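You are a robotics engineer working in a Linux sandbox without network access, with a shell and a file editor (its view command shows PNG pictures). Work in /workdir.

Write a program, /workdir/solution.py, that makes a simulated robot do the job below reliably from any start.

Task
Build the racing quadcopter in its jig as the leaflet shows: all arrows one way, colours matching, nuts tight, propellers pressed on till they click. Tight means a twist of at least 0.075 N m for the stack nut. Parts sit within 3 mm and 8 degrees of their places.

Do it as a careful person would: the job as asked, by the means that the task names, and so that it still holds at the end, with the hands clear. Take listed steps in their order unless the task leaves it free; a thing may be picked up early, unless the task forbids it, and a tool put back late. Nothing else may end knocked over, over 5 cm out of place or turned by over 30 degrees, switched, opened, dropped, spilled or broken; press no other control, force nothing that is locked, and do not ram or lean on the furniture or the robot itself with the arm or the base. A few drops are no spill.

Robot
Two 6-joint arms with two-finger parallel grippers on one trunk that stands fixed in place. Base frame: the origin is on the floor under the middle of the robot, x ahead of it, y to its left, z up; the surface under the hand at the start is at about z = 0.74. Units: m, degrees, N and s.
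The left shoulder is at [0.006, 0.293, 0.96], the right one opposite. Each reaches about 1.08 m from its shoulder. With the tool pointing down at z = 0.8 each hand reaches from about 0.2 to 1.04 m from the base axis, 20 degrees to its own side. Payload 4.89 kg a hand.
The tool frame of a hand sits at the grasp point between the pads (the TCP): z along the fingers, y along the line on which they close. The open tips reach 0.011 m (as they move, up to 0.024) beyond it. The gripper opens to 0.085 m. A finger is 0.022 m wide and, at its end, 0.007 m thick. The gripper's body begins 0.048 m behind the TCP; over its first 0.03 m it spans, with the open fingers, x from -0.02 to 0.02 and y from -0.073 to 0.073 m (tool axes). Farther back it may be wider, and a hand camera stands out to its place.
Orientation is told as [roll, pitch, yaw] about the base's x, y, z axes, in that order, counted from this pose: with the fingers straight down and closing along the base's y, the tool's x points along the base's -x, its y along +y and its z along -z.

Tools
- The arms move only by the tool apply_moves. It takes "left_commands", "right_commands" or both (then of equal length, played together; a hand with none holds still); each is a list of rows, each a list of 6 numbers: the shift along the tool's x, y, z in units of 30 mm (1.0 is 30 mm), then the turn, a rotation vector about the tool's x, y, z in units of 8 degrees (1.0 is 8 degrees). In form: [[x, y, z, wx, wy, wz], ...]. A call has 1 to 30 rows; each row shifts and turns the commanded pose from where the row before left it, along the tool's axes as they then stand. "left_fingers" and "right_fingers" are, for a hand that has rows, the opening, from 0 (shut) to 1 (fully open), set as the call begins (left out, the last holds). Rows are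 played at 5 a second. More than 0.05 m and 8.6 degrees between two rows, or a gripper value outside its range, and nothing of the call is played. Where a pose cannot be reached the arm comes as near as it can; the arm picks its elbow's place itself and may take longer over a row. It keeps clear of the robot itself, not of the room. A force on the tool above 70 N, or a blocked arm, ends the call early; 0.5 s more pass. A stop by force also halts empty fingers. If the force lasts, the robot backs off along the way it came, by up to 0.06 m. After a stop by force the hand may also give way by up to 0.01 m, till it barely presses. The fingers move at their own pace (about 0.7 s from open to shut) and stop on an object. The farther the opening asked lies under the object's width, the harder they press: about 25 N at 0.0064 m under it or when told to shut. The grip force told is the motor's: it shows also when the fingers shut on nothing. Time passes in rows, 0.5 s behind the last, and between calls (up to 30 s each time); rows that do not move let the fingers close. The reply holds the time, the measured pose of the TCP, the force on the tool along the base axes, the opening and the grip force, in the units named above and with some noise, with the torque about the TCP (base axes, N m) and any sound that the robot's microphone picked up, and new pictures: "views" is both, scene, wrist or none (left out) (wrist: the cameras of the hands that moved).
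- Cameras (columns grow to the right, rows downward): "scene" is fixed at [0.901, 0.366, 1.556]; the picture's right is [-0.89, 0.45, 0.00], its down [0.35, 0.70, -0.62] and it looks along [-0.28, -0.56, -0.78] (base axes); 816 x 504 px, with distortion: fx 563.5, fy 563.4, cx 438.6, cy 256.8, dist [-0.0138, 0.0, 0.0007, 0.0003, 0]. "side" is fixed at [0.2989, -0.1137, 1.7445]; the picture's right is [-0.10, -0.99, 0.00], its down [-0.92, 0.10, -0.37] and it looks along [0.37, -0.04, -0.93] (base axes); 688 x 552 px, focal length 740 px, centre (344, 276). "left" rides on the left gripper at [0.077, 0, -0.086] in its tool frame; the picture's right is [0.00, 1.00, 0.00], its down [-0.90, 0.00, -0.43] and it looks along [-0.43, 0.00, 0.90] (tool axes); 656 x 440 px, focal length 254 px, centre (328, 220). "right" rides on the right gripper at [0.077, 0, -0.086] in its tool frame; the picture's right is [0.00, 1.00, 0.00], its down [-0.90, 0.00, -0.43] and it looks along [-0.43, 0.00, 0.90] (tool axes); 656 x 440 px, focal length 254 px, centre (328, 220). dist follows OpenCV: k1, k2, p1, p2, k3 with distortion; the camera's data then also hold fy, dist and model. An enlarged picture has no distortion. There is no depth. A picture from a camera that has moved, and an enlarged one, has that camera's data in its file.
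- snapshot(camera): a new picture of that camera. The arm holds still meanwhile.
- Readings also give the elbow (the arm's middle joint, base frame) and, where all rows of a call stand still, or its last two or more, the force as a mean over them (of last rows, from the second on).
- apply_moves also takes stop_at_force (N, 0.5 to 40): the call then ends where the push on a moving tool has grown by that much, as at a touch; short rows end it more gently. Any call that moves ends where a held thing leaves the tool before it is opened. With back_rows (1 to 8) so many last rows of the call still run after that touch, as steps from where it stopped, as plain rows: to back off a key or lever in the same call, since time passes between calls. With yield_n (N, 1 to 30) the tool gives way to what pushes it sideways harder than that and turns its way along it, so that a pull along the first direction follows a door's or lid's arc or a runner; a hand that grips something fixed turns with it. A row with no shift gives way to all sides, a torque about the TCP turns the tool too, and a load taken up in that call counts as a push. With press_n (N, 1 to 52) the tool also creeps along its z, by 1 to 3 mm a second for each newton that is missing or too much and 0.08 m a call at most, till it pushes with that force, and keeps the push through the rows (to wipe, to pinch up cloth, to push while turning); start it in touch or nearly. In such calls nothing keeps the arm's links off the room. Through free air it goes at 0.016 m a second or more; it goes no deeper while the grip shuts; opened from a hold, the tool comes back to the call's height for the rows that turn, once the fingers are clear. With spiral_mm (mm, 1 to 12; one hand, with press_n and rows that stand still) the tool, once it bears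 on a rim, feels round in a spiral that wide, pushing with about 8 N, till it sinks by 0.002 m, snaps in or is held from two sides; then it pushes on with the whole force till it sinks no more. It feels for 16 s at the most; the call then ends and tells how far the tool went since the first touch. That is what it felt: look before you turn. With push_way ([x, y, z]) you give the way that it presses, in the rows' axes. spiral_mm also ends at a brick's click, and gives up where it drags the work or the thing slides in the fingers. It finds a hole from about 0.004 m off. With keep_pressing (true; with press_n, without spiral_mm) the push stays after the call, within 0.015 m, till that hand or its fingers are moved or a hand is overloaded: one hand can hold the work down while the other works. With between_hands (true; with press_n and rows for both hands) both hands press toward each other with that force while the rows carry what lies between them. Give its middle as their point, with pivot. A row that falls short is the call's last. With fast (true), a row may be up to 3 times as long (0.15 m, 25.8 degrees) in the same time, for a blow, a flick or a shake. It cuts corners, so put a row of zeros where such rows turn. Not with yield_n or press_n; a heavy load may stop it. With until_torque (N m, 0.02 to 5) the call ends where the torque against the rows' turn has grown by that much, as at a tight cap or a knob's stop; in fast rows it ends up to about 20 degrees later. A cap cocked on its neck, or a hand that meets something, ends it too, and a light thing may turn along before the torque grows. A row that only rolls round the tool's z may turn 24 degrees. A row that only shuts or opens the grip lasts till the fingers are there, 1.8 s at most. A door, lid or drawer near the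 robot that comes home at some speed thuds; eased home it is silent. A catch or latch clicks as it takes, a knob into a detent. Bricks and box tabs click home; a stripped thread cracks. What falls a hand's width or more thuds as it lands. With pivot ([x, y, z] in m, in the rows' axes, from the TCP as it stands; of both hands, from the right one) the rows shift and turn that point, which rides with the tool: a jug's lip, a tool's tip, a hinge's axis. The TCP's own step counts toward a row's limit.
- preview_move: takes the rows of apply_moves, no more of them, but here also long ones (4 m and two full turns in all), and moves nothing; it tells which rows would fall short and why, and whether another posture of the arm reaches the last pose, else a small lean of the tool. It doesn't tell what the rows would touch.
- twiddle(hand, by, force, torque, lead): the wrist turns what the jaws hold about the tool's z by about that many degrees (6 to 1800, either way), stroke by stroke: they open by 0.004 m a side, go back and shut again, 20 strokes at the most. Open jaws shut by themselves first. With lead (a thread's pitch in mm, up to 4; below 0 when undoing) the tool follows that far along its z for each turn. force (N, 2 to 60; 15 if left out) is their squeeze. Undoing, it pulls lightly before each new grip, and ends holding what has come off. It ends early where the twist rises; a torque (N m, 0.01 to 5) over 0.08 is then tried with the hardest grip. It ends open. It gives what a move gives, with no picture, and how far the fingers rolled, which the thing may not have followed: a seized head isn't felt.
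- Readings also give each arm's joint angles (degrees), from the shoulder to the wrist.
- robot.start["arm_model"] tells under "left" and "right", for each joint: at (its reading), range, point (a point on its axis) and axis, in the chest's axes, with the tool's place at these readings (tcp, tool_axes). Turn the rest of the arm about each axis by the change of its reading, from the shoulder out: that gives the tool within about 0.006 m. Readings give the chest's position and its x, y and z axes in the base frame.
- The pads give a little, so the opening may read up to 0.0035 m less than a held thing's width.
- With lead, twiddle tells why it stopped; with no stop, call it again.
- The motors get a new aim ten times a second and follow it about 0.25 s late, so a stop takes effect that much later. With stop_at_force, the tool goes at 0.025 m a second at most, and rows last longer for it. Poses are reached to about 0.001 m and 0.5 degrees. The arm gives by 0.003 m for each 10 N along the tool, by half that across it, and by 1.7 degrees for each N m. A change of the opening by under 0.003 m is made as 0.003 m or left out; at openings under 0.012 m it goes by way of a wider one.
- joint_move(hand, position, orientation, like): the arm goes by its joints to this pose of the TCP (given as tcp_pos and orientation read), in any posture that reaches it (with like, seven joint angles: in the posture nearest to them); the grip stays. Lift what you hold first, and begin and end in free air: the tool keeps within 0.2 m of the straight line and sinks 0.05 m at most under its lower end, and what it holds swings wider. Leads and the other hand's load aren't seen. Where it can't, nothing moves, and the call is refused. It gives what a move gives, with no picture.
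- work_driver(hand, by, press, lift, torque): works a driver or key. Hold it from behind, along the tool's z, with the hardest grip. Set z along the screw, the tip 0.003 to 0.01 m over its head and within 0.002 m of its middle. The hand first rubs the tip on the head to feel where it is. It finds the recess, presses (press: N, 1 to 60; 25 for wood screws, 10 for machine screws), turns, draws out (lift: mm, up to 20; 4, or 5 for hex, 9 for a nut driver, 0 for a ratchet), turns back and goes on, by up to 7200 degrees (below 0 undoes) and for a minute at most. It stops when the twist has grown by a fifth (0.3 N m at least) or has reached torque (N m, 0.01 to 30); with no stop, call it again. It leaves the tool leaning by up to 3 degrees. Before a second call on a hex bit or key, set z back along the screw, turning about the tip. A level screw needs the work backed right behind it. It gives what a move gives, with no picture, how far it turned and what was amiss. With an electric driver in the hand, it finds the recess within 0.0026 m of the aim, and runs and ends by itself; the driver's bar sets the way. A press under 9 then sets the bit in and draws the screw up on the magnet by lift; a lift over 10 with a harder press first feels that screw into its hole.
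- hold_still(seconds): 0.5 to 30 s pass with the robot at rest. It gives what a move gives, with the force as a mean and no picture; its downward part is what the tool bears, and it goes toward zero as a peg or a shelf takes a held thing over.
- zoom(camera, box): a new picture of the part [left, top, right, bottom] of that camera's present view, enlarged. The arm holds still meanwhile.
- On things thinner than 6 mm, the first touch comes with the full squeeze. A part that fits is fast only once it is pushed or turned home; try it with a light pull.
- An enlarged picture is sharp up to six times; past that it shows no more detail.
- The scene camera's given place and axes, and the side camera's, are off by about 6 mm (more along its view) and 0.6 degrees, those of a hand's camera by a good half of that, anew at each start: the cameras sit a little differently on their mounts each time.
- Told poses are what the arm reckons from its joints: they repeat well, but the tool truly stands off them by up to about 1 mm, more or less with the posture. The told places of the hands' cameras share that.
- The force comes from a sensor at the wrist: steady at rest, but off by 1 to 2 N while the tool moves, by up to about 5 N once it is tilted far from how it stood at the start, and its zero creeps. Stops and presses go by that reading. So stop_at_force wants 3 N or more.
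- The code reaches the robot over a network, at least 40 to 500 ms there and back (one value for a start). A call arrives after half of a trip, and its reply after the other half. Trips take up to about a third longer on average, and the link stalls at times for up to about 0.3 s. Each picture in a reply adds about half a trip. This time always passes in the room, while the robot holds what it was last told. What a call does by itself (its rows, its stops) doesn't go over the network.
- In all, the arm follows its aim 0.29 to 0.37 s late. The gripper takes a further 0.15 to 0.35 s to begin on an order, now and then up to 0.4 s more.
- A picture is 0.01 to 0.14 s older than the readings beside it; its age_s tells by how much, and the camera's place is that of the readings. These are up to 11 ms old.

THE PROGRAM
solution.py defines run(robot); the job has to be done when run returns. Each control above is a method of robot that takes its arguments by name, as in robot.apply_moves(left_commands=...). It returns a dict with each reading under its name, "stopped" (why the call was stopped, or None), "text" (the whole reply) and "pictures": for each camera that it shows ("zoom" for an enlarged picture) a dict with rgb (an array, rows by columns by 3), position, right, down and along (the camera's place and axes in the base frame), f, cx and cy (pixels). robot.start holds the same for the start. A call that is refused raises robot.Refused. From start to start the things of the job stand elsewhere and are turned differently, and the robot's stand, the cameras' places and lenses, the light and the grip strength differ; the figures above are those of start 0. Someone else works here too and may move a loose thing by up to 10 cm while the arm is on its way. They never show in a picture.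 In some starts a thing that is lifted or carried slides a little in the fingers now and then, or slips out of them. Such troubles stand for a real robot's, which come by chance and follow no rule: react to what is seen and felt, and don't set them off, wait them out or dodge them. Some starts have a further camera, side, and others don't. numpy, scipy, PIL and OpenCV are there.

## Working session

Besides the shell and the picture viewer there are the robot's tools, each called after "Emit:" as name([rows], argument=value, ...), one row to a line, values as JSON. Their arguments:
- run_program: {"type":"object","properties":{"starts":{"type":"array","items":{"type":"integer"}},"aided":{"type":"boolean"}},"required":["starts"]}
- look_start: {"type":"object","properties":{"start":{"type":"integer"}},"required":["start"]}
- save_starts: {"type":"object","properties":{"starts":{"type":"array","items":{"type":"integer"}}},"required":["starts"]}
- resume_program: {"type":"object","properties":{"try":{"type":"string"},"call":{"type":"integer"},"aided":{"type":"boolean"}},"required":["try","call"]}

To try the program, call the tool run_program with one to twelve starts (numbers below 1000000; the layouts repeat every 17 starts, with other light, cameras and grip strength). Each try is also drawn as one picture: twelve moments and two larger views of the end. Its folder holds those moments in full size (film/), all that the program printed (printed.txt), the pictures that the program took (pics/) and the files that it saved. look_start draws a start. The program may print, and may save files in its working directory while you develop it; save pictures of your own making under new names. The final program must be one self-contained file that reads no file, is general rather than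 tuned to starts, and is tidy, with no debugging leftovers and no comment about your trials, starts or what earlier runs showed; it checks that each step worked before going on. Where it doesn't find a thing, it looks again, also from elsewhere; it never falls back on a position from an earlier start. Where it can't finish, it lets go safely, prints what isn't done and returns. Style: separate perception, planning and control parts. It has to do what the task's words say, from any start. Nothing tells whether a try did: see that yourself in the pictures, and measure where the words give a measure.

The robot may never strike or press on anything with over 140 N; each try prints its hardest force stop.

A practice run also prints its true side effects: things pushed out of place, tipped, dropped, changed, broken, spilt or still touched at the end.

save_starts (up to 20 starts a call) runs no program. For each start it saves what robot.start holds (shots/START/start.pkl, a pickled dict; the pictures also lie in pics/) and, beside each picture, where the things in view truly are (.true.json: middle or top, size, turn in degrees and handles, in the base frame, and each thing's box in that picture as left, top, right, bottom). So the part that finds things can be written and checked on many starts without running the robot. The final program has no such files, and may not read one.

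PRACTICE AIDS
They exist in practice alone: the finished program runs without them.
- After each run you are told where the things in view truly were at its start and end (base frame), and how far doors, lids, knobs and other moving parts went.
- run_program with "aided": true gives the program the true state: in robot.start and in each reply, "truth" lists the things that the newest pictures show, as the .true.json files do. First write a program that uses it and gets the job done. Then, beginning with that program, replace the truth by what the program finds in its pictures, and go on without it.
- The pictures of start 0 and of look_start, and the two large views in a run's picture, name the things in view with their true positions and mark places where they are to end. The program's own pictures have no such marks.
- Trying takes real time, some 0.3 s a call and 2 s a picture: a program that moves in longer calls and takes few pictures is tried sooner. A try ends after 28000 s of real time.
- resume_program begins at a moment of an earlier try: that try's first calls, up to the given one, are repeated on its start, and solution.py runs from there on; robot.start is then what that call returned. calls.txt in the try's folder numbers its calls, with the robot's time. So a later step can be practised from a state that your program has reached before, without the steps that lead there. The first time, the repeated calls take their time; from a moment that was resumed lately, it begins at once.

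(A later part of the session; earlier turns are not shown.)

```bash
cd /workdir; cat src/20_outline.py src/25_parts.py
```

```text
# ======================================================================================
# Outlines: the edges of a thing that show in a picture
# ======================================================================================

LIGHTER, EITHER, DARKER = 1, 0, -1      # the inside of an edge, against its outside
NEAR, ALWAYS, FAR = 1, 0, -1            # on which side of the thing an edge shows
FAINT_EDGE = 0.025

Edges = namedtuple("Edges", "points tangents shade side")


def edges_of(points, tangents, shade, side):
    count = len(points)
    return Edges(np.asarray(points, float), unit(np.asarray(tangents, float)),
                 np.full(count, float(shade)), np.full(count, float(side)))


def joined(pieces):
    return Edges(*(np.concatenate(column) for column in zip(*pieces)))


def line(start, end, shade=EITHER, side=ALWAYS, gap=2.0):
    """A straight edge, with the inside on its left."""
    start, end = np.asarray(start, float), np.asarray(end, float)
    count = max(2, round(np.linalg.norm(end - start) / gap))
    points = start + np.outer((np.arange(count) + 1.0) / (count + 1.0), end - start)
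    return edges_of(points, np.tile(end - start, (count, 1)), shade, side)


def polygon(corners, z, shade=EITHER, side=ALWAYS, gap=2.0):
    return joined([line((*a, z), (*b, z), shade, side, gap)
                   for a, b in zip(corners, [*corners[1:], corners[0]])])


def rectangle(x0, x1, half_width, z, shade=EITHER, side=ALWAYS, gap=2.0, trim=0.0):
    y = half_width
    ends = [((x0 + trim, -y), (x1 - trim, -y)), ((x1, trim - y), (x1, y - trim)),
            ((x1 - trim, y), (x0 + trim, y)), ((x0, y - trim), (x0, trim - y))]
    return joined([line((*a, z), (*b, z), shade, side, gap) for a, b in ends])


def arrow(tail, neck, tip, shaft, head, z, shade, gap=1.5):
    return polygon([(tail, -shaft), (neck, -shaft), (neck, -head), (tip, 0), (neck, head),
                    (neck, shaft), (tail, shaft)], z, shade, gap=gap)


def circle(x, y, z, radius, shade=EITHER, side=ALWAYS, count=20):
    turn = (np.arange(count) + 0.5) * 2 * np.pi / count
    c, s, zero = np.cos(turn), np.sin(turn), np.zeros(count)
    return edges_of(np.stack([x + radius * c, y + radius * s, z + zero], 1),
                    np.stack([-s, c, zero], 1), shade, side)


def moved(edges, frame):
    return edges._replace(points=apply(frame, edges.points),
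                          tangents=edges.tangents @ frame[:3, :3].T)


def chain(corners, foot, top, gap=2.0):
    """The edges of an upright wall: its foot where it faces the camera, else its top."""
    return joined([line((*a, z), (*b, z), side=side, gap=gap)
                   for a, b in zip(corners, corners[1:]) for z, side in ((foot, NEAR), (top, FAR))])


class Outline:
    """Fixed edges, and upright rods (x, y, radius, foot, top) whose edges move with the view."""

    def __init__(self, pieces, rods=()):
        self.edges = joined(pieces)
        self.rods = list(rods)

    def seen(self, view, frame, blinds=()):
        """The edges that the view shows of a thing standing at frame."""
        eye = apply(inverse(frame), view.frame[:3, 3])
        pieces = [self.edges]
        for x, y, radius, foot, top in self.rods:
            way = unit(np.array([eye[0] - x, eye[1] - y]))
            dx, dy = -way[1] * radius, way[0] * radius
            pieces.append(line((x + dx, y + dy, foot), (x + dx, y + dy, top), gap=1.0))
            pieces.append(line((x - dx, y - dy, top), (x - dx, y - dy, foot), gap=1.0))
        edges = joined(pieces)
        outward = np.cross(edges.tangents, [0.0, 0.0, 1.0])
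        facing = (unit(eye - edges.points) * outward).sum(1)
        keep = (edges.side == ALWAYS) | (facing * edges.side > 0.05)
        keep &= view.shows(apply(frame, edges.points), blinds)
        return Edges(*(column[keep] for column in edges))
# ======================================================================================
# The kit: each thing's outline, its solids and how it is held, with z = 0 on its underside
# ======================================================================================

CORNERS = [(1, 1), (1, -1), (-1, -1), (-1, 1)]
SCREWS = [(20.0 * a, 20.0 * b) for a, b in CORNERS]
SCREW_TOP = 52.6
JIG_BED = 21.4
MOTOR_AT, MOTOR_TOP, SHAFT_TOP = 110.3, 22.9, 30.3

# The paints at their fullest: the logarithms of red and of blue against green.
PAINTS = {"red": (1.3, -0.1), "blue": (-0.45, 0.75), "purple": (1.1, 1.55), "orange": (0.85, -1.05),
          "green": (-0.76, -0.48), "pale green": (-0.3, -0.22), "grey": (0.07, -0.12)}

# An upright prism: a box of half sizes a and b round (x, y), grown by radius.
Solid = namedtuple("Solid", "x y a b radius foot top")
# The pads close across width at x, their tips at that height, with the hand at one of the turns.
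Grip = namedtuple("Grip", "x width height turns")
ANY_TURN, SQUARE_TURNS = tuple(range(-180, 180, 15)), (0, 90, 180, -90)
ALONG_EDGE = (0.0, -15.0, 15.0)
# A way to pinch a part that lies anyhow: the pads close along the y of frame, across width.
Hold = namedtuple("Hold", "frame width")


class Kind:
    """A kind of thing. It looks the same again after a turn by symmetry (0 for any turn)."""

    def __init__(self, name, colour, outline, solids, symmetry, grip=None, holds=(), shape=None):
        self.name, self.colour, self.outline, self.solids = name, colour, outline, solids
        self.symmetry, self.grip, self.holds = symmetry, grip, holds
        self.shape = shape or (lambda points: outside(solids, points))

    @cached_property
    def surface(self):
        """Points all over it in no order, their outward normals, and its whole area."""
        corners, gap = extent_of(self, np.eye(4)), 0.7
        axes = [np.arange(low - 1.0, high + 1.0, gap) for low, high in zip(corners.min(0), corners.max(0))]
        points = np.stack(np.meshgrid(*axes), -1).reshape(-1, 3)
        points = points[np.abs(self.shape(points)) < gap / 2]
        area = len(points) * gap ** 2
        points = np.random.default_rng(0).permutation(points)[:1600]
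        normals = unit(np.stack([self.shape(points + way) - self.shape(points - way)
                                 for way in 0.1 * np.eye(3)], 1))
        return points - normals * self.shape(points)[:, None], normals, area


def beside(solid, points):
    """How far points, given in the thing's axes, lie to the side of one of its solids."""
    x, y = np.abs(points[..., 0] - solid.x) - solid.a, np.abs(points[..., 1] - solid.y) - solid.b
    return np.hypot(np.maximum(x, 0), np.maximum(y, 0)) + np.minimum(np.maximum(x, y), 0) - solid.radius


def outside(solids, points):
    """How far points lie outside the solids; below zero they are inside."""
    z = points[..., 2]
    return np.min([np.maximum(beside(solid, points), np.maximum(solid.foot - z, z - solid.top))
                   for solid in solids], axis=0)


def pinches(x, z, width, turns, offsets=(0.0,)):
    return [Hold(pose(x, 0.0, z, turn) @ pose(x=offset), width) for turn in turns for offset in offsets]


def end_pinches(height):
    """Holds by the two flat ends of a drum."""
    return [Hold(nudge([0.0, 0.0, height / 2, roll, 0.0, 0.0]), height) for roll in (90.0, -90.0)]


def block(x0, x1, half_width, foot, top):
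    return Solid((x0 + x1) / 2, 0.0, (x1 - x0) / 2, half_width, 0.0, foot, top)


def drum(x, y, radius, foot, top):
    return Solid(x, y, 0.0, 0.0, radius, foot, top)


def board(foot, top):
    return Solid(0.0, 0.0, 23.0, 23.0, 4.0, foot, top)


def patch(x, y, a, b, z, shade, gap=2.0):
    return moved(rectangle(-a, a, b, z, shade, gap=gap), pose(x, y))


def board_rim(foot, top):
    return joined([moved(chain([(27, -23), (27, 23)], foot, top), pose(yaw=turn))
                   for turn in (0, 90, 180, 270)])


def jig_kind():
    pieces = [arrow(61.1, 80.9, 97.5, 4.9, 13.3, 9.0, LIGHTER)]
    for turn in (0, 180):
        pieces += [moved(line((*a, JIG_BED), (*b, JIG_BED), LIGHTER), pose(yaw=turn))
                   for a, b in (((11, -31.1), (56.2, -31.1)), ((56.2, -31.1), (56.2, -11)),
                                ((56.2, 11), (56.2, 31.1)), ((56.2, 31.1), (11, 31.1)))]
    solids = [block(-99.5, 99.5, 99.5, 0, 9), block(-56.2, 56.2, 31.1, 9, JIG_BED)]
    for a, b in CORNERS:
        pieces += [circle(78.1 * a, 78.1 * b, 24.1, 11.8, side=FAR, count=30),
                   circle(78.1 * a, 78.1 * b, 9.0, 11.8, side=NEAR, count=30)]
        solids.append(drum(78.1 * a, 78.1 * b, 12, 9, 24.1))
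    solids += [Solid(54.3 * sign, 0, 1.8, 8.5, 0, JIG_BED, 27) for sign in (1, -1)]
    solids += [Solid(0, 29.3 * sign, 8.5, 1.8, 0, JIG_BED, 27) for sign in (1, -1)]
    return Kind("jig", "pale green", Outline(pieces), solids, 360)


def bottom_plate_kind():
    rim = [[(-25, -27), (25, -27)], [(27, -25), (27, -15)], [(28, -13.8), (40, -12.8)]]
    pieces = [moved(chain(corners, 0.0, 2.6), pose(yaw=turn)) for corners in rim for turn in (0, 180)]
    pieces += [moved(chain([(27, 15), (27, 25)], 0.0, 2.6), pose(yaw=turn)) for turn in (0, 180)]
    pieces += [chain([(-28, 13.8), (-51, 12)], 0.0, 2.6), chain([(-52, 11), (-52, -11)], 0.0, 2.6),
               arrow(32.0, 39.8, 46.5, 2.0, 5.4, 25.2, LIGHTER, gap=1.0),
               rectangle(30.2, 47.4, 10.2, 25.0, side=FAR, trim=2.0),
               rectangle(-47.9, -32.9, 7.8, 11.1, side=FAR, trim=2.0)]
    pieces += [circle(x, y, SCREW_TOP, 1.45, side=FAR, count=12) for x, y in SCREWS]
    rods = [(x, y, 2.2, 8.0, 50.0) for x, y in SCREWS]
    solids = [block(-27, 27, 27, 0, 2.6), block(-52, 52, 13, 0, 2.6), block(29.5, 48, 10.6, 2.6, 25.2),
              block(48, 55, 6.5, 8, 21), block(-48, -32.5, 8, 2.6, 11.2),
              *(drum(x, y, 2.2, 2.6, SCREW_TOP) for x, y in SCREWS)]
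    return Kind("bottom plate", "grey", Outline(pieces, rods), solids, 360,
                Grip(39.0, 21.0, 9.0, (0, 180)),
                pinches(39.0, 16.0, 21.0, (0, 180)) + pinches(0.0, 1.3, 54.0, (0, 180))
                + pinches(0.0, 1.3, 54.0, (90, -90), (-20.0, 20.0)))


def motor_face():
    marks = [moved(patch(9.3, 0, 1.96, 1.96, MOTOR_TOP, EITHER, gap=1.0), pose(MOTOR_AT, 0, 0, turn))
             for turn in range(0, 360, 60)]
    return joined([*marks, circle(MOTOR_AT, 0, MOTOR_TOP, 13.1, side=FAR, count=48)])


def motor_arm_kind(colour):
    foot = circle(MOTOR_AT, 0, 0.0, 14.8, side=NEAR, count=48)
    pieces = [circle(12.7, 0, 4.7, 2.5), circle(28.3, 0, 4.7, 2.5), motor_face(),
              chain([(92, 7.5), (9.3, 7.5), (1.8, 0), (9.3, -7.5), (92, -7.5)], 0.0, 4.7),
              rectangle(41.2, 49.0, 6.3, 8.1, LIGHTER, gap=1.2),
              Edges(*(column[foot.points[:, 0] > 99] for column in foot))]
    solids = [block(4, 100, 7.5, 0, 4.7), block(41, 49, 6.3, 4.7, 8.1),
              drum(MOTOR_AT, 0, 14.8, 0, MOTOR_TOP), drum(MOTOR_AT, 0, 2, MOTOR_TOP, SHAFT_TOP)]
    return Kind(f"{colour} motor arm", colour, Outline(pieces), solids, 360,
                Grip(MOTOR_AT, 28.0, 8.5, ANY_TURN),
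                pinches(MOTOR_AT, 15.0, 28.0, ANY_TURN) + pinches(70.0, 2.3, 15.0, (0, 180), (-9, 9)))


def speed_controller_kind():
    pieces = [circle(x, y, 8.0, 2.72, DARKER) for x, y in SCREWS]
    pieces += [arrow(-9.0, 5.35, 17.0, 3.4, 9.4, 8.0, DARKER),
               rectangle(-27.1, 27.1, 27.1, 8.0, side=FAR, trim=4.0)]
    pieces += [patch(0, y, 13.05, 0.55, 8.0, DARKER, gap=4.0) for y in (-24.05, -18.05, 18.05, 24.05)]
    return Kind("speed controller", "grey", Outline(pieces), [board(0, 8)], 360,
                Grip(0.0, 54.0, 1.0, SQUARE_TURNS), pinches(0.0, 4.0, 54.0, SQUARE_TURNS, ALONG_EDGE))


def flight_controller_kind():
    pieces = [circle(x, y, 2.0, 2.77) for x, y in SCREWS]
    pieces += [arrow(-9.7, 0.8, 9.7, 2.64, 7.2, 11.7, LIGHTER, gap=1.0), board_rim(0.0, 2.0)]
    return Kind("flight controller", "green", Outline(pieces),
                [board(0, 2), block(-12, 12, 12, 2, 11.7), block(-28.5, -23, 4.5, 2, 5.2)], 360,
                Grip(0.0, 24.0, 3.6, SQUARE_TURNS),
                pinches(0.0, 7.0, 24.0, SQUARE_TURNS) + pinches(0.0, 1.0, 54.0, (0, 180), ALONG_EDGE))


def top_plate_kind():
    pieces = [circle(x, y, 15.1, 2.7, DARKER) for x, y in SCREWS]
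    pieces += [arrow(-14.1, 1.4, 14.3, 3.78, 10.3, 15.1, LIGHTER),
               rectangle(-27.05, 27.05, 27.05, 15.1, side=FAR, trim=4.0)]
    return Kind("top plate", "orange", Outline(pieces), [board(0, 15.1)], 360,
                Grip(0.0, 54.0, 2.0, SQUARE_TURNS), pinches(0.0, 8.0, 54.0, SQUARE_TURNS, ALONG_EDGE))


def sleeve_kind():
    pieces = [circle(0, 0, 12.0, 2.75, DARKER, count=32), circle(0, 0, 11.9, 6.05, side=FAR, count=32),
              circle(0, 0, 0.1, 6.15, side=NEAR, count=24)]
    return Kind("spacer sleeve", "grey", Outline(pieces, [(0, 0, 6.2, 1.0, 11.0)]),
                [drum(0, 0, 6.2, 0, 12)], 0, Grip(0.0, 12.4, 1.8, ANY_TURN),
                pinches(0.0, 6.0, 12.4, ANY_TURN) + end_pinches(12.0))


def nut_kind():
    pieces = [circle(0, 0, 13.0, 2.73, DARKER, count=32), circle(0, 0, 13.0, 7.62, side=FAR, count=40),
              circle(0, 0, 2.8, 7.8, side=NEAR, count=24)]
    return Kind("stack nut", "purple", Outline(pieces, [(0, 0, 7.83, 4.0, 11.0)]),
                [drum(0, 0, 7.9, 0, 13)], 0, Grip(0.0, 15.7, 3.0, ANY_TURN),
                pinches(0.0, 7.5, 15.7, ANY_TURN) + end_pinches(13.0))


def propeller_kind(colour, twist):
    blade = [(10, 3.55, 2.8), (16, 4.95, 3.05), (24, 7.2, 3.55), (32, 7.65, 3.3), (40, 7.2, 2.7),
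             (48, 5.85, 1.85), (54, 3.95, 1.15), (57, 1.6, 0.5)]
    rim = [(x, -y, 6.2 - twist * z) for x, y, z in blade] \
        + [(x, y, 6.2 + twist * z) for x, y, z in reversed(blade)]
    pieces = [moved(line(a, b), pose(yaw=turn)) for a, b in zip(rim, rim[1:]) for turn in (0, 180)]
    pieces.append(circle(0, 0, 12.4, 7.9, count=48))
    solids = [drum(0, 0, 8, 0, 12.4), Solid(0, 0, 50, 0.5, 7, 2.5, 10)]

    def shape(points):
        x, y, z = np.moveaxis(points, -1, 0)
        half, rise = (np.interp(np.abs(x), *np.transpose(blade)[[0, column]]) for column in (1, 2))
        off_blade = np.abs(z - 6.2 - twist * np.sign(x) * y * rise / half) - 0.8
        return np.minimum(outside(solids[:1], points),
                          np.max([off_blade, np.abs(y) - half, np.abs(x) - 57.0], axis=0))

    return Kind(f"{colour} propeller", colour, Outline(pieces), solids, 180,
                Grip(0.0, 15.9, 2.5, (0, 180)), pinches(0.0, 6.2, 15.9, (0, 180)) + end_pinches(12.4),
                shape)


JIG = jig_kind()
BOTTOM_PLATE = bottom_plate_kind()
MOTOR_ARM = {colour: motor_arm_kind(colour) for colour in ("red", "blue")}
SPEED_CONTROLLER = speed_controller_kind()
SLEEVE = sleeve_kind()
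FLIGHT_CONTROLLER = flight_controller_kind()
TOP_PLATE = top_plate_kind()
NUT = nut_kind()
PROPELLER = {"red": propeller_kind("red", 1), "blue": propeller_kind("blue", -1)}
PARTS = [BOTTOM_PLATE, *MOTOR_ARM.values(), SPEED_CONTROLLER, SLEEVE, FLIGHT_CONTROLLER, TOP_PLATE,
         NUT, *PROPELLER.values()]


def blinds_of(kind, frame):
    """The thing's solids as boxes that hide what lies behind them."""
    return [(frame @ pose(s.x, s.y, (s.foot + s.top) / 2),
             np.array([s.a + s.radius, s.b + s.radius, (s.top - s.foot) / 2])) for s in kind.solids]


def extent_of(kind, frame, margin=0.0):
    """The corners of the thing's solids, grown sideways by the margin."""
    return apply(frame, [(s.x + i * (s.a + s.radius + margin), s.y + j * (s.b + s.radius + margin), z)
                         for s in kind.solids for i, j in CORNERS for z in (s.foot, s.top)])


def core_of(kind):
    """The solid in which the largest circle fits, and that circle's radius."""
    solid = max(kind.solids, key=lambda s: min(s.a, s.b) + s.radius)
    return solid, min(solid.a, solid.b) + solid.radius


class Thing:
    """A thing of some kind at its place; merit tells how well it matched the pictures."""

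    def __init__(self, kind, frame, merit=1.0, tint=(0.0, 0.0), fixed=False):
        self.kind, self.frame, self.merit, self.tint, self.fixed = kind, frame, merit, tint, fixed

    @property
    def middle(self):
        return apply(self.frame, [core_of(self.kind)[0].x, 0.0, 0.0])

    def extent(self, margin=0.0):
        return extent_of(self.kind, self.frame, margin)

    def covers(self, point):
        local = apply(inverse(self.frame), point)
        return any(beside(solid, local) < 3.0 for solid in self.kind.solids)
```

```bash
cd /workdir; cat src/30_edges.py src/35_measure.py src/40_search.py
```

```text
# ======================================================================================
# Perception: pictures, and fitting the parts' outlines to the edges in them
# ======================================================================================

class View:
    """A picture with its camera's pose and the boxes (the fingers) that hide things in it."""

    def __init__(self, picture, grasp_point, correction, opening, table_tint):
        left, _, right = np.linalg.svd(
            np.stack([picture["right"], picture["down"], picture["along"]], axis=1))
        self.hand = pose(*grasp_point)
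        self.hand[:3, :3] = left @ right @ CAMERA[:3, :3].T
        self.frame = self.hand @ CAMERA @ correction
        self.blinds = placed_boxes(self.hand, finger_boxes(opening + 1.0, grow=1.0))
        self.rgb = np.asarray(picture["rgb"])
        self.table_tint = table_tint
        self.f = float(picture["f"])
        self.centre = np.array([picture["cx"] - 0.5, picture["cy"] - 0.5])
        self._blurred = {}
        self._fields = {}

    def blurred(self, sigma):
        sigma = 0.7 * 2.0 ** max(0, round(math.log2(sigma / 0.7)))
        if sigma not in self._blurred:
            self._blurred[sigma] = cv2.GaussianBlur(self.rgb.astype(np.float32), (0, 0), sigma)
        return self._blurred[sigma]

    def field(self, sigma):
        sigma = 0.7 * 2.0 ** max(0, round(math.log2(sigma / 0.7)))
        if sigma not in self._fields:
            self._fields[sigma] = edge_field(self, sigma)
        return self._fields[sigma]

    def pixels(self, in_camera):
        return self.centre + self.f * in_camera[..., :2] / np.maximum(in_camera[..., 2:], 1.0)

    def project(self, points):
        return self.pixels(apply(inverse(self.frame), points))

    def on_level(self, pixels, z):
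        """Where the rays through these pixels meet the level z."""
        flat = (np.asarray(pixels, float) - self.centre) / self.f
        rays = np.concatenate([flat, np.ones_like(flat[..., :1])], -1) @ self.frame[:3, :3].T
        eye = self.frame[:3, 3]
        return eye + rays * ((z - eye[2]) / np.minimum(rays[..., 2:], -1e-3))

    def density(self, point):
        """Pixels for each mm at this point."""
        return self.f / max(apply(inverse(self.frame), point)[2], 1.0)

    def shows(self, points, blinds=(), border=3.0):
        height, width = self.rgb.shape[:2]
        uv = self.project(points)
        shown = ((uv > border) & (uv < [width - 1 - border, height - 1 - border])).all(-1)
        for frame, half in (*self.blinds, *blinds):
            local = inverse(frame)
            eye = apply(local, self.frame[:3, 3])
            rays = apply(local, points) - eye
            rays[np.abs(rays) < 1e-6] = 1e-6
            first, second = (-half - eye) / rays, (half - eye) / rays
            enter = np.minimum(first, second).max(-1)
            leave = np.maximum(first, second).min(-1)
            shown &= ~((enter < leave) & (enter < 1.0) & (leave > 0.0))
        return shown

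    def sample(self, pixels, sigma=0.7):
        flat = np.asarray(pixels, np.float32).reshape(-1, 2)
        rows = -(-len(flat) // 1024)
        grid = np.zeros((rows * 1024, 2), np.float32)
        grid[:len(flat)] = flat
        colours = cv2.remap(self.blurred(sigma), grid.reshape(rows, 1024, 2), None,
                            cv2.INTER_LINEAR, borderMode=cv2.BORDER_REPLICATE)
        return colours.reshape(-1, 3)[:len(flat)].reshape(*np.shape(pixels)[:-1], 3)


def edge_strength(inner, outer, shade):
    """The contrast between the colours on an edge's two sides; shade tells the lighter side."""
    level = 0.5 * (inner + outer).mean(-1) + 25.0
    change = (inner - outer) / level[..., None]
    light = change.mean(-1)
    tint = inner / (inner.mean(-1, keepdims=True) + 12.0) \
        - outer / (outer.mean(-1, keepdims=True) + 12.0)
    strength = np.sqrt(light ** 2 + 0.5 * (tint ** 2).sum(-1))
    return np.where(light * shade < 0, 0.0, strength)


def seek_edges(view, pixels, normals, shade, reach):
    """For each pixel, how far along its normal the best edge lies, and how strong that is."""
    step = max(0.75, reach / 7.0)
    count = max(3, math.ceil(reach / step))
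    offsets = step * np.arange(-count - 2, count + 3)
    tangents = normals[:, ::-1] * [1, -1]
    line = pixels[:, None] + offsets[None, :, None] * normals[:, None]
    profile = sum(view.sample(line + along * step * tangents[:, None], step)
                  for along in (-3.0, -1.5, 0.0, 1.5, 3.0)) / 5.0
    strength = edge_strength(profile[:, :-2], profile[:, 2:], shade[:, None])
    before, middle, after = strength[:, :-2], strength[:, 1:-1], strength[:, 2:]
    offsets = offsets[2:-2]
    merit = np.sqrt(middle) * (1.0 - 0.5 * (offsets / offsets[-1]) ** 2)
    best = np.where((middle >= before) & (middle >= after), merit, 0.0).argmax(1)
    rows = np.arange(len(pixels))
    a, b, c = before[rows, best], middle[rows, best], after[rows, best]
    peak = (b >= a) & (b >= c)
    between = np.where(peak, 0.5 * (c - a) / np.maximum(2 * b - a - c, 1e-6), 0.0)
    return offsets[best] + step * between, np.where(peak, b, 0.0)


def image_edges(view, edges, frame):
    """The pixels and outward normals of edges that stand at frame in the camera's axes."""
    points = apply(frame, edges.points)
    pixels = view.pixels(points)
    tangents = unit(view.pixels(points + 0.1 * edges.tangents @ frame[:3, :3].T) - pixels)
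    return pixels, tangents[:, ::-1] * [-1, 1]


Sighting = namedtuple("Sighting", "view outline blinds")


def fit_edges(sightings, frames, spread, reaches):
    """Finds the parameters with which each sighting's outline lies on its picture's edges.

    frames(parameters) gives each outline's pose in its camera's axes. The parameters are
    expected within spread of zero; reaches are the widths of the search, round by round (mm).
    Returns the parameters, their deviations, and the share of the outlines that met an edge."""
    spread = np.asarray(spread, float)
    values = np.zeros(len(spread))
    deviation, share = spread, 0.0
    for reach in reaches:
        now = frames(values)
        varied = [frames(values + 1e-3 * row) for row in np.eye(len(values))]
        slopes, gaps, trust, fine = [], [], [], []
        for index, (view, outline, blinds) in enumerate(sightings):
            edges = outline.seen(view, view.frame @ now[index], blinds)
            if len(edges.points) < 4:
                continue
            pixels, normals = image_edges(view, edges, now[index])
            density = view.f / np.median(apply(now[index], edges.points)[:, 2])
            gap, strength = seek_edges(view, pixels, normals, edges.shade, reach * density)
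            slope = [((view.pixels(apply(other[index], edges.points)) - pixels) * normals).sum(1)
                     for other in varied]
            slopes.append(np.stack(slope, 1) / 1e-3 / density)
            gaps.append(gap / density)
            trust.append(np.clip((strength - FAINT_EDGE) / (3 * FAINT_EDGE), 0.0, 1.0))
            fine.append(np.full(len(gap), max(0.08, 0.5 / density)))
        if not gaps:
            return values, spread, 0.0
        slopes, gaps, trust, fine = map(np.concatenate, (slopes, gaps, trust, fine))
        change = np.zeros(len(values))
        for scale in (0.6, 0.4, 0.25, 0.15, 0.15):
            noise = np.maximum(scale * reach, fine)
            weight = trust / (1.0 + ((gaps - slopes @ change) / noise) ** 2) ** 2 / noise ** 2 / 3
            normal = slopes.T @ (slopes * weight[:, None]) + np.diag(spread ** -2.0)
            change = np.linalg.solve(normal, slopes.T @ (weight * gaps) - values / spread ** 2)
        values = values + change
        deviation = np.sqrt(np.diag(np.linalg.inv(normal)))
        share = float(np.mean((np.abs(gaps - slopes @ change) < 3.2 * fine) & (trust > 0.1)))
    return values, deviation, share
# ======================================================================================
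# Perception: measuring a thing's pose, and calibrating a hand's camera
# ======================================================================================

Fit = namedtuple("Fit", "frame share deviation")


def refine(views, outline, frame, spread, reaches, blinds=(), about=(0.0, 0.0, 0.0)):
    """Fits an outline near frame. spread is how far each of the six nudges may go about a point."""
    free = np.flatnonzero(spread)
    centre = pose(*about)
    starts = [inverse(view.frame) @ frame @ centre for view in views]

    def change(values):
        step = np.zeros(6)
        step[free] = values
        return nudge(step) @ inverse(centre)

    def frames(values):
        step = change(values)
        return [start @ step for start in starts]

    values, deviation, share = fit_edges([Sighting(view, outline, blinds) for view in views],
                                         frames, np.asarray(spread, float)[free], reaches)
    deviations = np.zeros(6)
    deviations[free] = deviation
    return Fit(frame @ centre @ change(values), share, deviations)


def calibrate(views, jig_frame):
    """Fits the camera's true place on its hand, and the jig's pose, to several views of the jig."""
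    def jig_at(values):
        return jig_frame @ pose(*values[6:])

    def frames(values):
        return [inverse(view.hand @ CAMERA @ nudge(values[:6])) @ jig_at(values) for view in views]

    sightings = [Sighting(view, JIG.outline, ()) for view in views]
    spread = [5, 5, 5, 0.7, 0.7, 0.7, 8, 8, 0.01, 2]
    values, _, share = fit_edges(sightings, frames, spread, (9, 7, 5, 3, 2, 1.2, 0.8, 0.6))
    return nudge(values[:6]), jig_at(values), share
# ======================================================================================
# Perception: colours, and searching a picture for the parts
# ======================================================================================

SHADOW_TINT = np.array([0.1, -0.3])         # how far a shadow shifts the table's tint
LEAST_MERIT = 0.55
GREY_TINT = np.array([-0.14, 0.23])         # the tint of grey, against the table's


def tint_of(colours):
    """Red and blue against green, which hardly changes with the brightness."""
    logs = np.log(np.asarray(colours, np.float32) + 6.0)
    return logs[..., [0, 2]] - logs[..., [1]]


def commonest_tint(views):
    tints = np.concatenate([tint_of(view.blurred(1.4)[::4, ::4]).reshape(-1, 2) for view in views])
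    tint = np.median(tints, axis=0)
    for width in (0.2, 0.1, 0.07, 0.07):
        tint = tints[np.linalg.norm(tints - tint, axis=1) < width].mean(0)
    return tint


def bare_table(view):
    """Which pixels show the bare table."""
    colours = view.blurred(1.4)
    tint = tint_of(colours) - view.table_tint
    shade = np.clip(tint @ SHADOW_TINT / (SHADOW_TINT @ SHADOW_TINT), 0.0, 1.0)
    like = np.linalg.norm(tint - shade[..., None] * SHADOW_TINT, axis=-1) < 0.11
    light = np.log(colours.mean(-1) + 6.0)
    weight = like.astype(np.float32) + 1e-4
    usual = cv2.blur(light * weight, (61, 61)) / cv2.blur(weight, (61, 61))
    return like & (light - usual < 0.25) & (light - usual > -0.7)


def edge_field(view, sigma):
    """For each pixel the edge there, as a vector at twice the angle of the edge's normal."""
    colours = view.blurred(sigma)
    layers = np.dstack([np.log(colours.mean(-1) + 25.0), 0.6 * tint_of(colours + 10.0)])
    dy, dx = np.gradient(layers * sigma, axis=(0, 1))
    field = np.dstack([(dx * dx - dy * dy).sum(-1), 2 * (dx * dy).sum(-1)])
    field /= (dx * dx + dy * dy).sum(-1, keepdims=True) + 0.04 ** 2
    return cv2.GaussianBlur(field, (0, 0), sigma)


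def paint_of(view, kind, frame):
    """The tint of a thing's core, against grey."""
    core, radius = core_of(kind)
    points = apply(frame, 0.85 * radius * spiral(66)[6:] + [core.x, 0.0, core.top])
    tints = tint_of(view.sample(view.project(points)))
    return np.median(tints, axis=0) - view.table_tint - GREY_TINT


def paint_error(tint, colour):
    """How far a tint lies from a paint, which a highlight may have paled."""
    full = np.array(PAINTS[colour])
    return float(np.linalg.norm(tint - full * np.clip(tint @ full / (full @ full), 0.15, 1.0)))


def blobs(view, ground, level):
    """The largest circles that fit into what is not ground: their centres on a level, and radii."""
    height, width = ground.shape
    corners = view.on_level([(0, 0), (width, 0), (0, height), (width, height)], level)[:, :2]
    low = np.maximum(corners.min(0), view.frame[:2, 3] - 600.0)
    high = np.minimum(corners.max(0), view.frame[:2, 3] + 600.0)
    xs, ys = np.meshgrid(*(np.arange(a, b, 0.8) for a, b in zip(low, high)))
    points = np.dstack([xs, ys, np.full_like(xs, level)])
    covered = cv2.remap((~ground).astype(np.uint8), view.project(points).astype(np.float32), None,
                        cv2.INTER_NEAREST)
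    count, holes, sizes, _ = cv2.connectedComponentsWithStats(1 - covered)
    covered[(sizes[:, cv2.CC_STAT_AREA] < 400)[holes]] = 1
    room = cv2.GaussianBlur(cv2.distanceTransform(covered, cv2.DIST_L2, 5) * 0.8, (0, 0), 1.0)
    peaks = (room >= cv2.dilate(room, np.ones((9, 9)))) & (room > 3.5)
    circles = []
    for radius, point in sorted(zip(room[peaks], points[peaks]), key=lambda peak: -peak[0]):
        if all(np.linalg.norm(point - other) > 0.5 * size for other, size in circles):
            circles.append((point, float(radius)))
    return circles


def likely_frames(view, field, kind, middle, level):
    """The poses on a level, with the core near middle, at which the outline best meets edges."""
    core, radius = core_of(kind)
    edges = kind.outline.edges
    chosen = np.flatnonzero(edges.side != NEAR)
    chosen = chosen[np.linspace(0, len(chosen) - 1, min(len(chosen), 90)).astype(int)]
    points, tangents = edges.points[chosen] - [core.x, 0, 0], edges.tangents[chosen]
    stride = max(1.5, radius / 40.0)
    count = math.ceil(math.radians(kind.symmetry) * np.hypot(*points.T[:2]).max() / (2 * stride))
    yaws = np.linspace(0.0, kind.symmetry, max(count, 1), endpoint=False)
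    steps = stride * np.arange(-2 - radius // 12, 3 + radius // 12)
    shifts = np.array([(x, y, 0.0) for x in steps for y in steps])
    centre = np.array([middle[0], middle[1], level])
    pixel_shifts = view.project(centre + shifts) - view.project(centre)
    scores = []
    for yaw in yaws:
        frame = inverse(view.frame) @ pose(*centre, yaw)
        pixels, normals = image_edges(view, Edges(points, tangents, None, None), frame)
        wanted = np.stack([normals[:, 0] ** 2 - normals[:, 1] ** 2, 2 * normals.prod(1)], 1)
        seen = cv2.remap(field, (pixels + pixel_shifts[:, None]).astype(np.float32), None,
                         cv2.INTER_LINEAR)
        scores.append((seen * wanted).sum(-1).mean(-1))
    scores = np.array(scores)
    best = scores.max(1)
    peaks = np.flatnonzero((best >= np.roll(best, 1)) & (best >= np.roll(best, -1))
                           & (best > max(0.2, 0.7 * best.max())))
    return [pose(*(centre + shifts[scores[index].argmax()]), yaws[index]) @ pose(-core.x)
            for index in sorted(peaks, key=lambda index: -best[index])[:4]]


def matches(view, kind, point, size, level):
    """The ways in which a thing of this kind may make up a blob."""
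    core, radius = core_of(kind)
    middle = view.on_level(view.project(point), level + (core.foot + core.top) / 2)
    tint = paint_of(view, kind, pose(middle[0] - core.x, middle[1], level))
    if not 0.75 * radius < size < 1.2 * radius + 4.0 or paint_error(tint, kind.colour) > 0.3:
        return
    field = view.field(max(1.0, radius / 60.0) * view.density(point))
    for frame in likely_frames(view, field, kind, middle, level):
        if view.shows(apply(frame, kind.outline.edges.points)).mean() > 0.7:
            fit = refine([view], kind.outline, frame, [4, 4, 1.5, 0, 0, 4 if kind.symmetry else 0],
                         (radius / 20 + 2.5, 2.0, 1.6, 1.6), about=(core.x, 0, 0))
            tint = paint_of(view, kind, fit.frame)
            yield Thing(kind, levelled(fit.frame, level),
                        fit.share - 1.5 * paint_error(tint, kind.colour), tint)


def search(view, kinds, level, ground):
    """The things of these kinds that stand upright on a level; ground marks its bare pixels."""
    found = []
    for point, size in blobs(view, ground, level + 6.0):
        if not any(thing.covers(point) for thing in found):
            tried = [thing for kind in kinds for thing in matches(view, kind, point, size, level)]
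            best = max(tried, key=lambda thing: thing.merit, default=None)
            if best is not None and best.merit > LEAST_MERIT:
                found.append(best)
    return found


def silhouettes(view, things, margin):
    """Which pixels the things cover."""
    mask = np.zeros(view.rgb.shape[:2], np.uint8)
    for thing in things:
        for corners in thing.extent(margin).reshape(-1, 8, 3):
            if apply(inverse(view.frame), corners)[:, 2].min() > 10.0:
                cv2.fillConvexPoly(mask, cv2.convexHull(view.project(corners).astype(np.int32)), 1)
    return mask > 0
```

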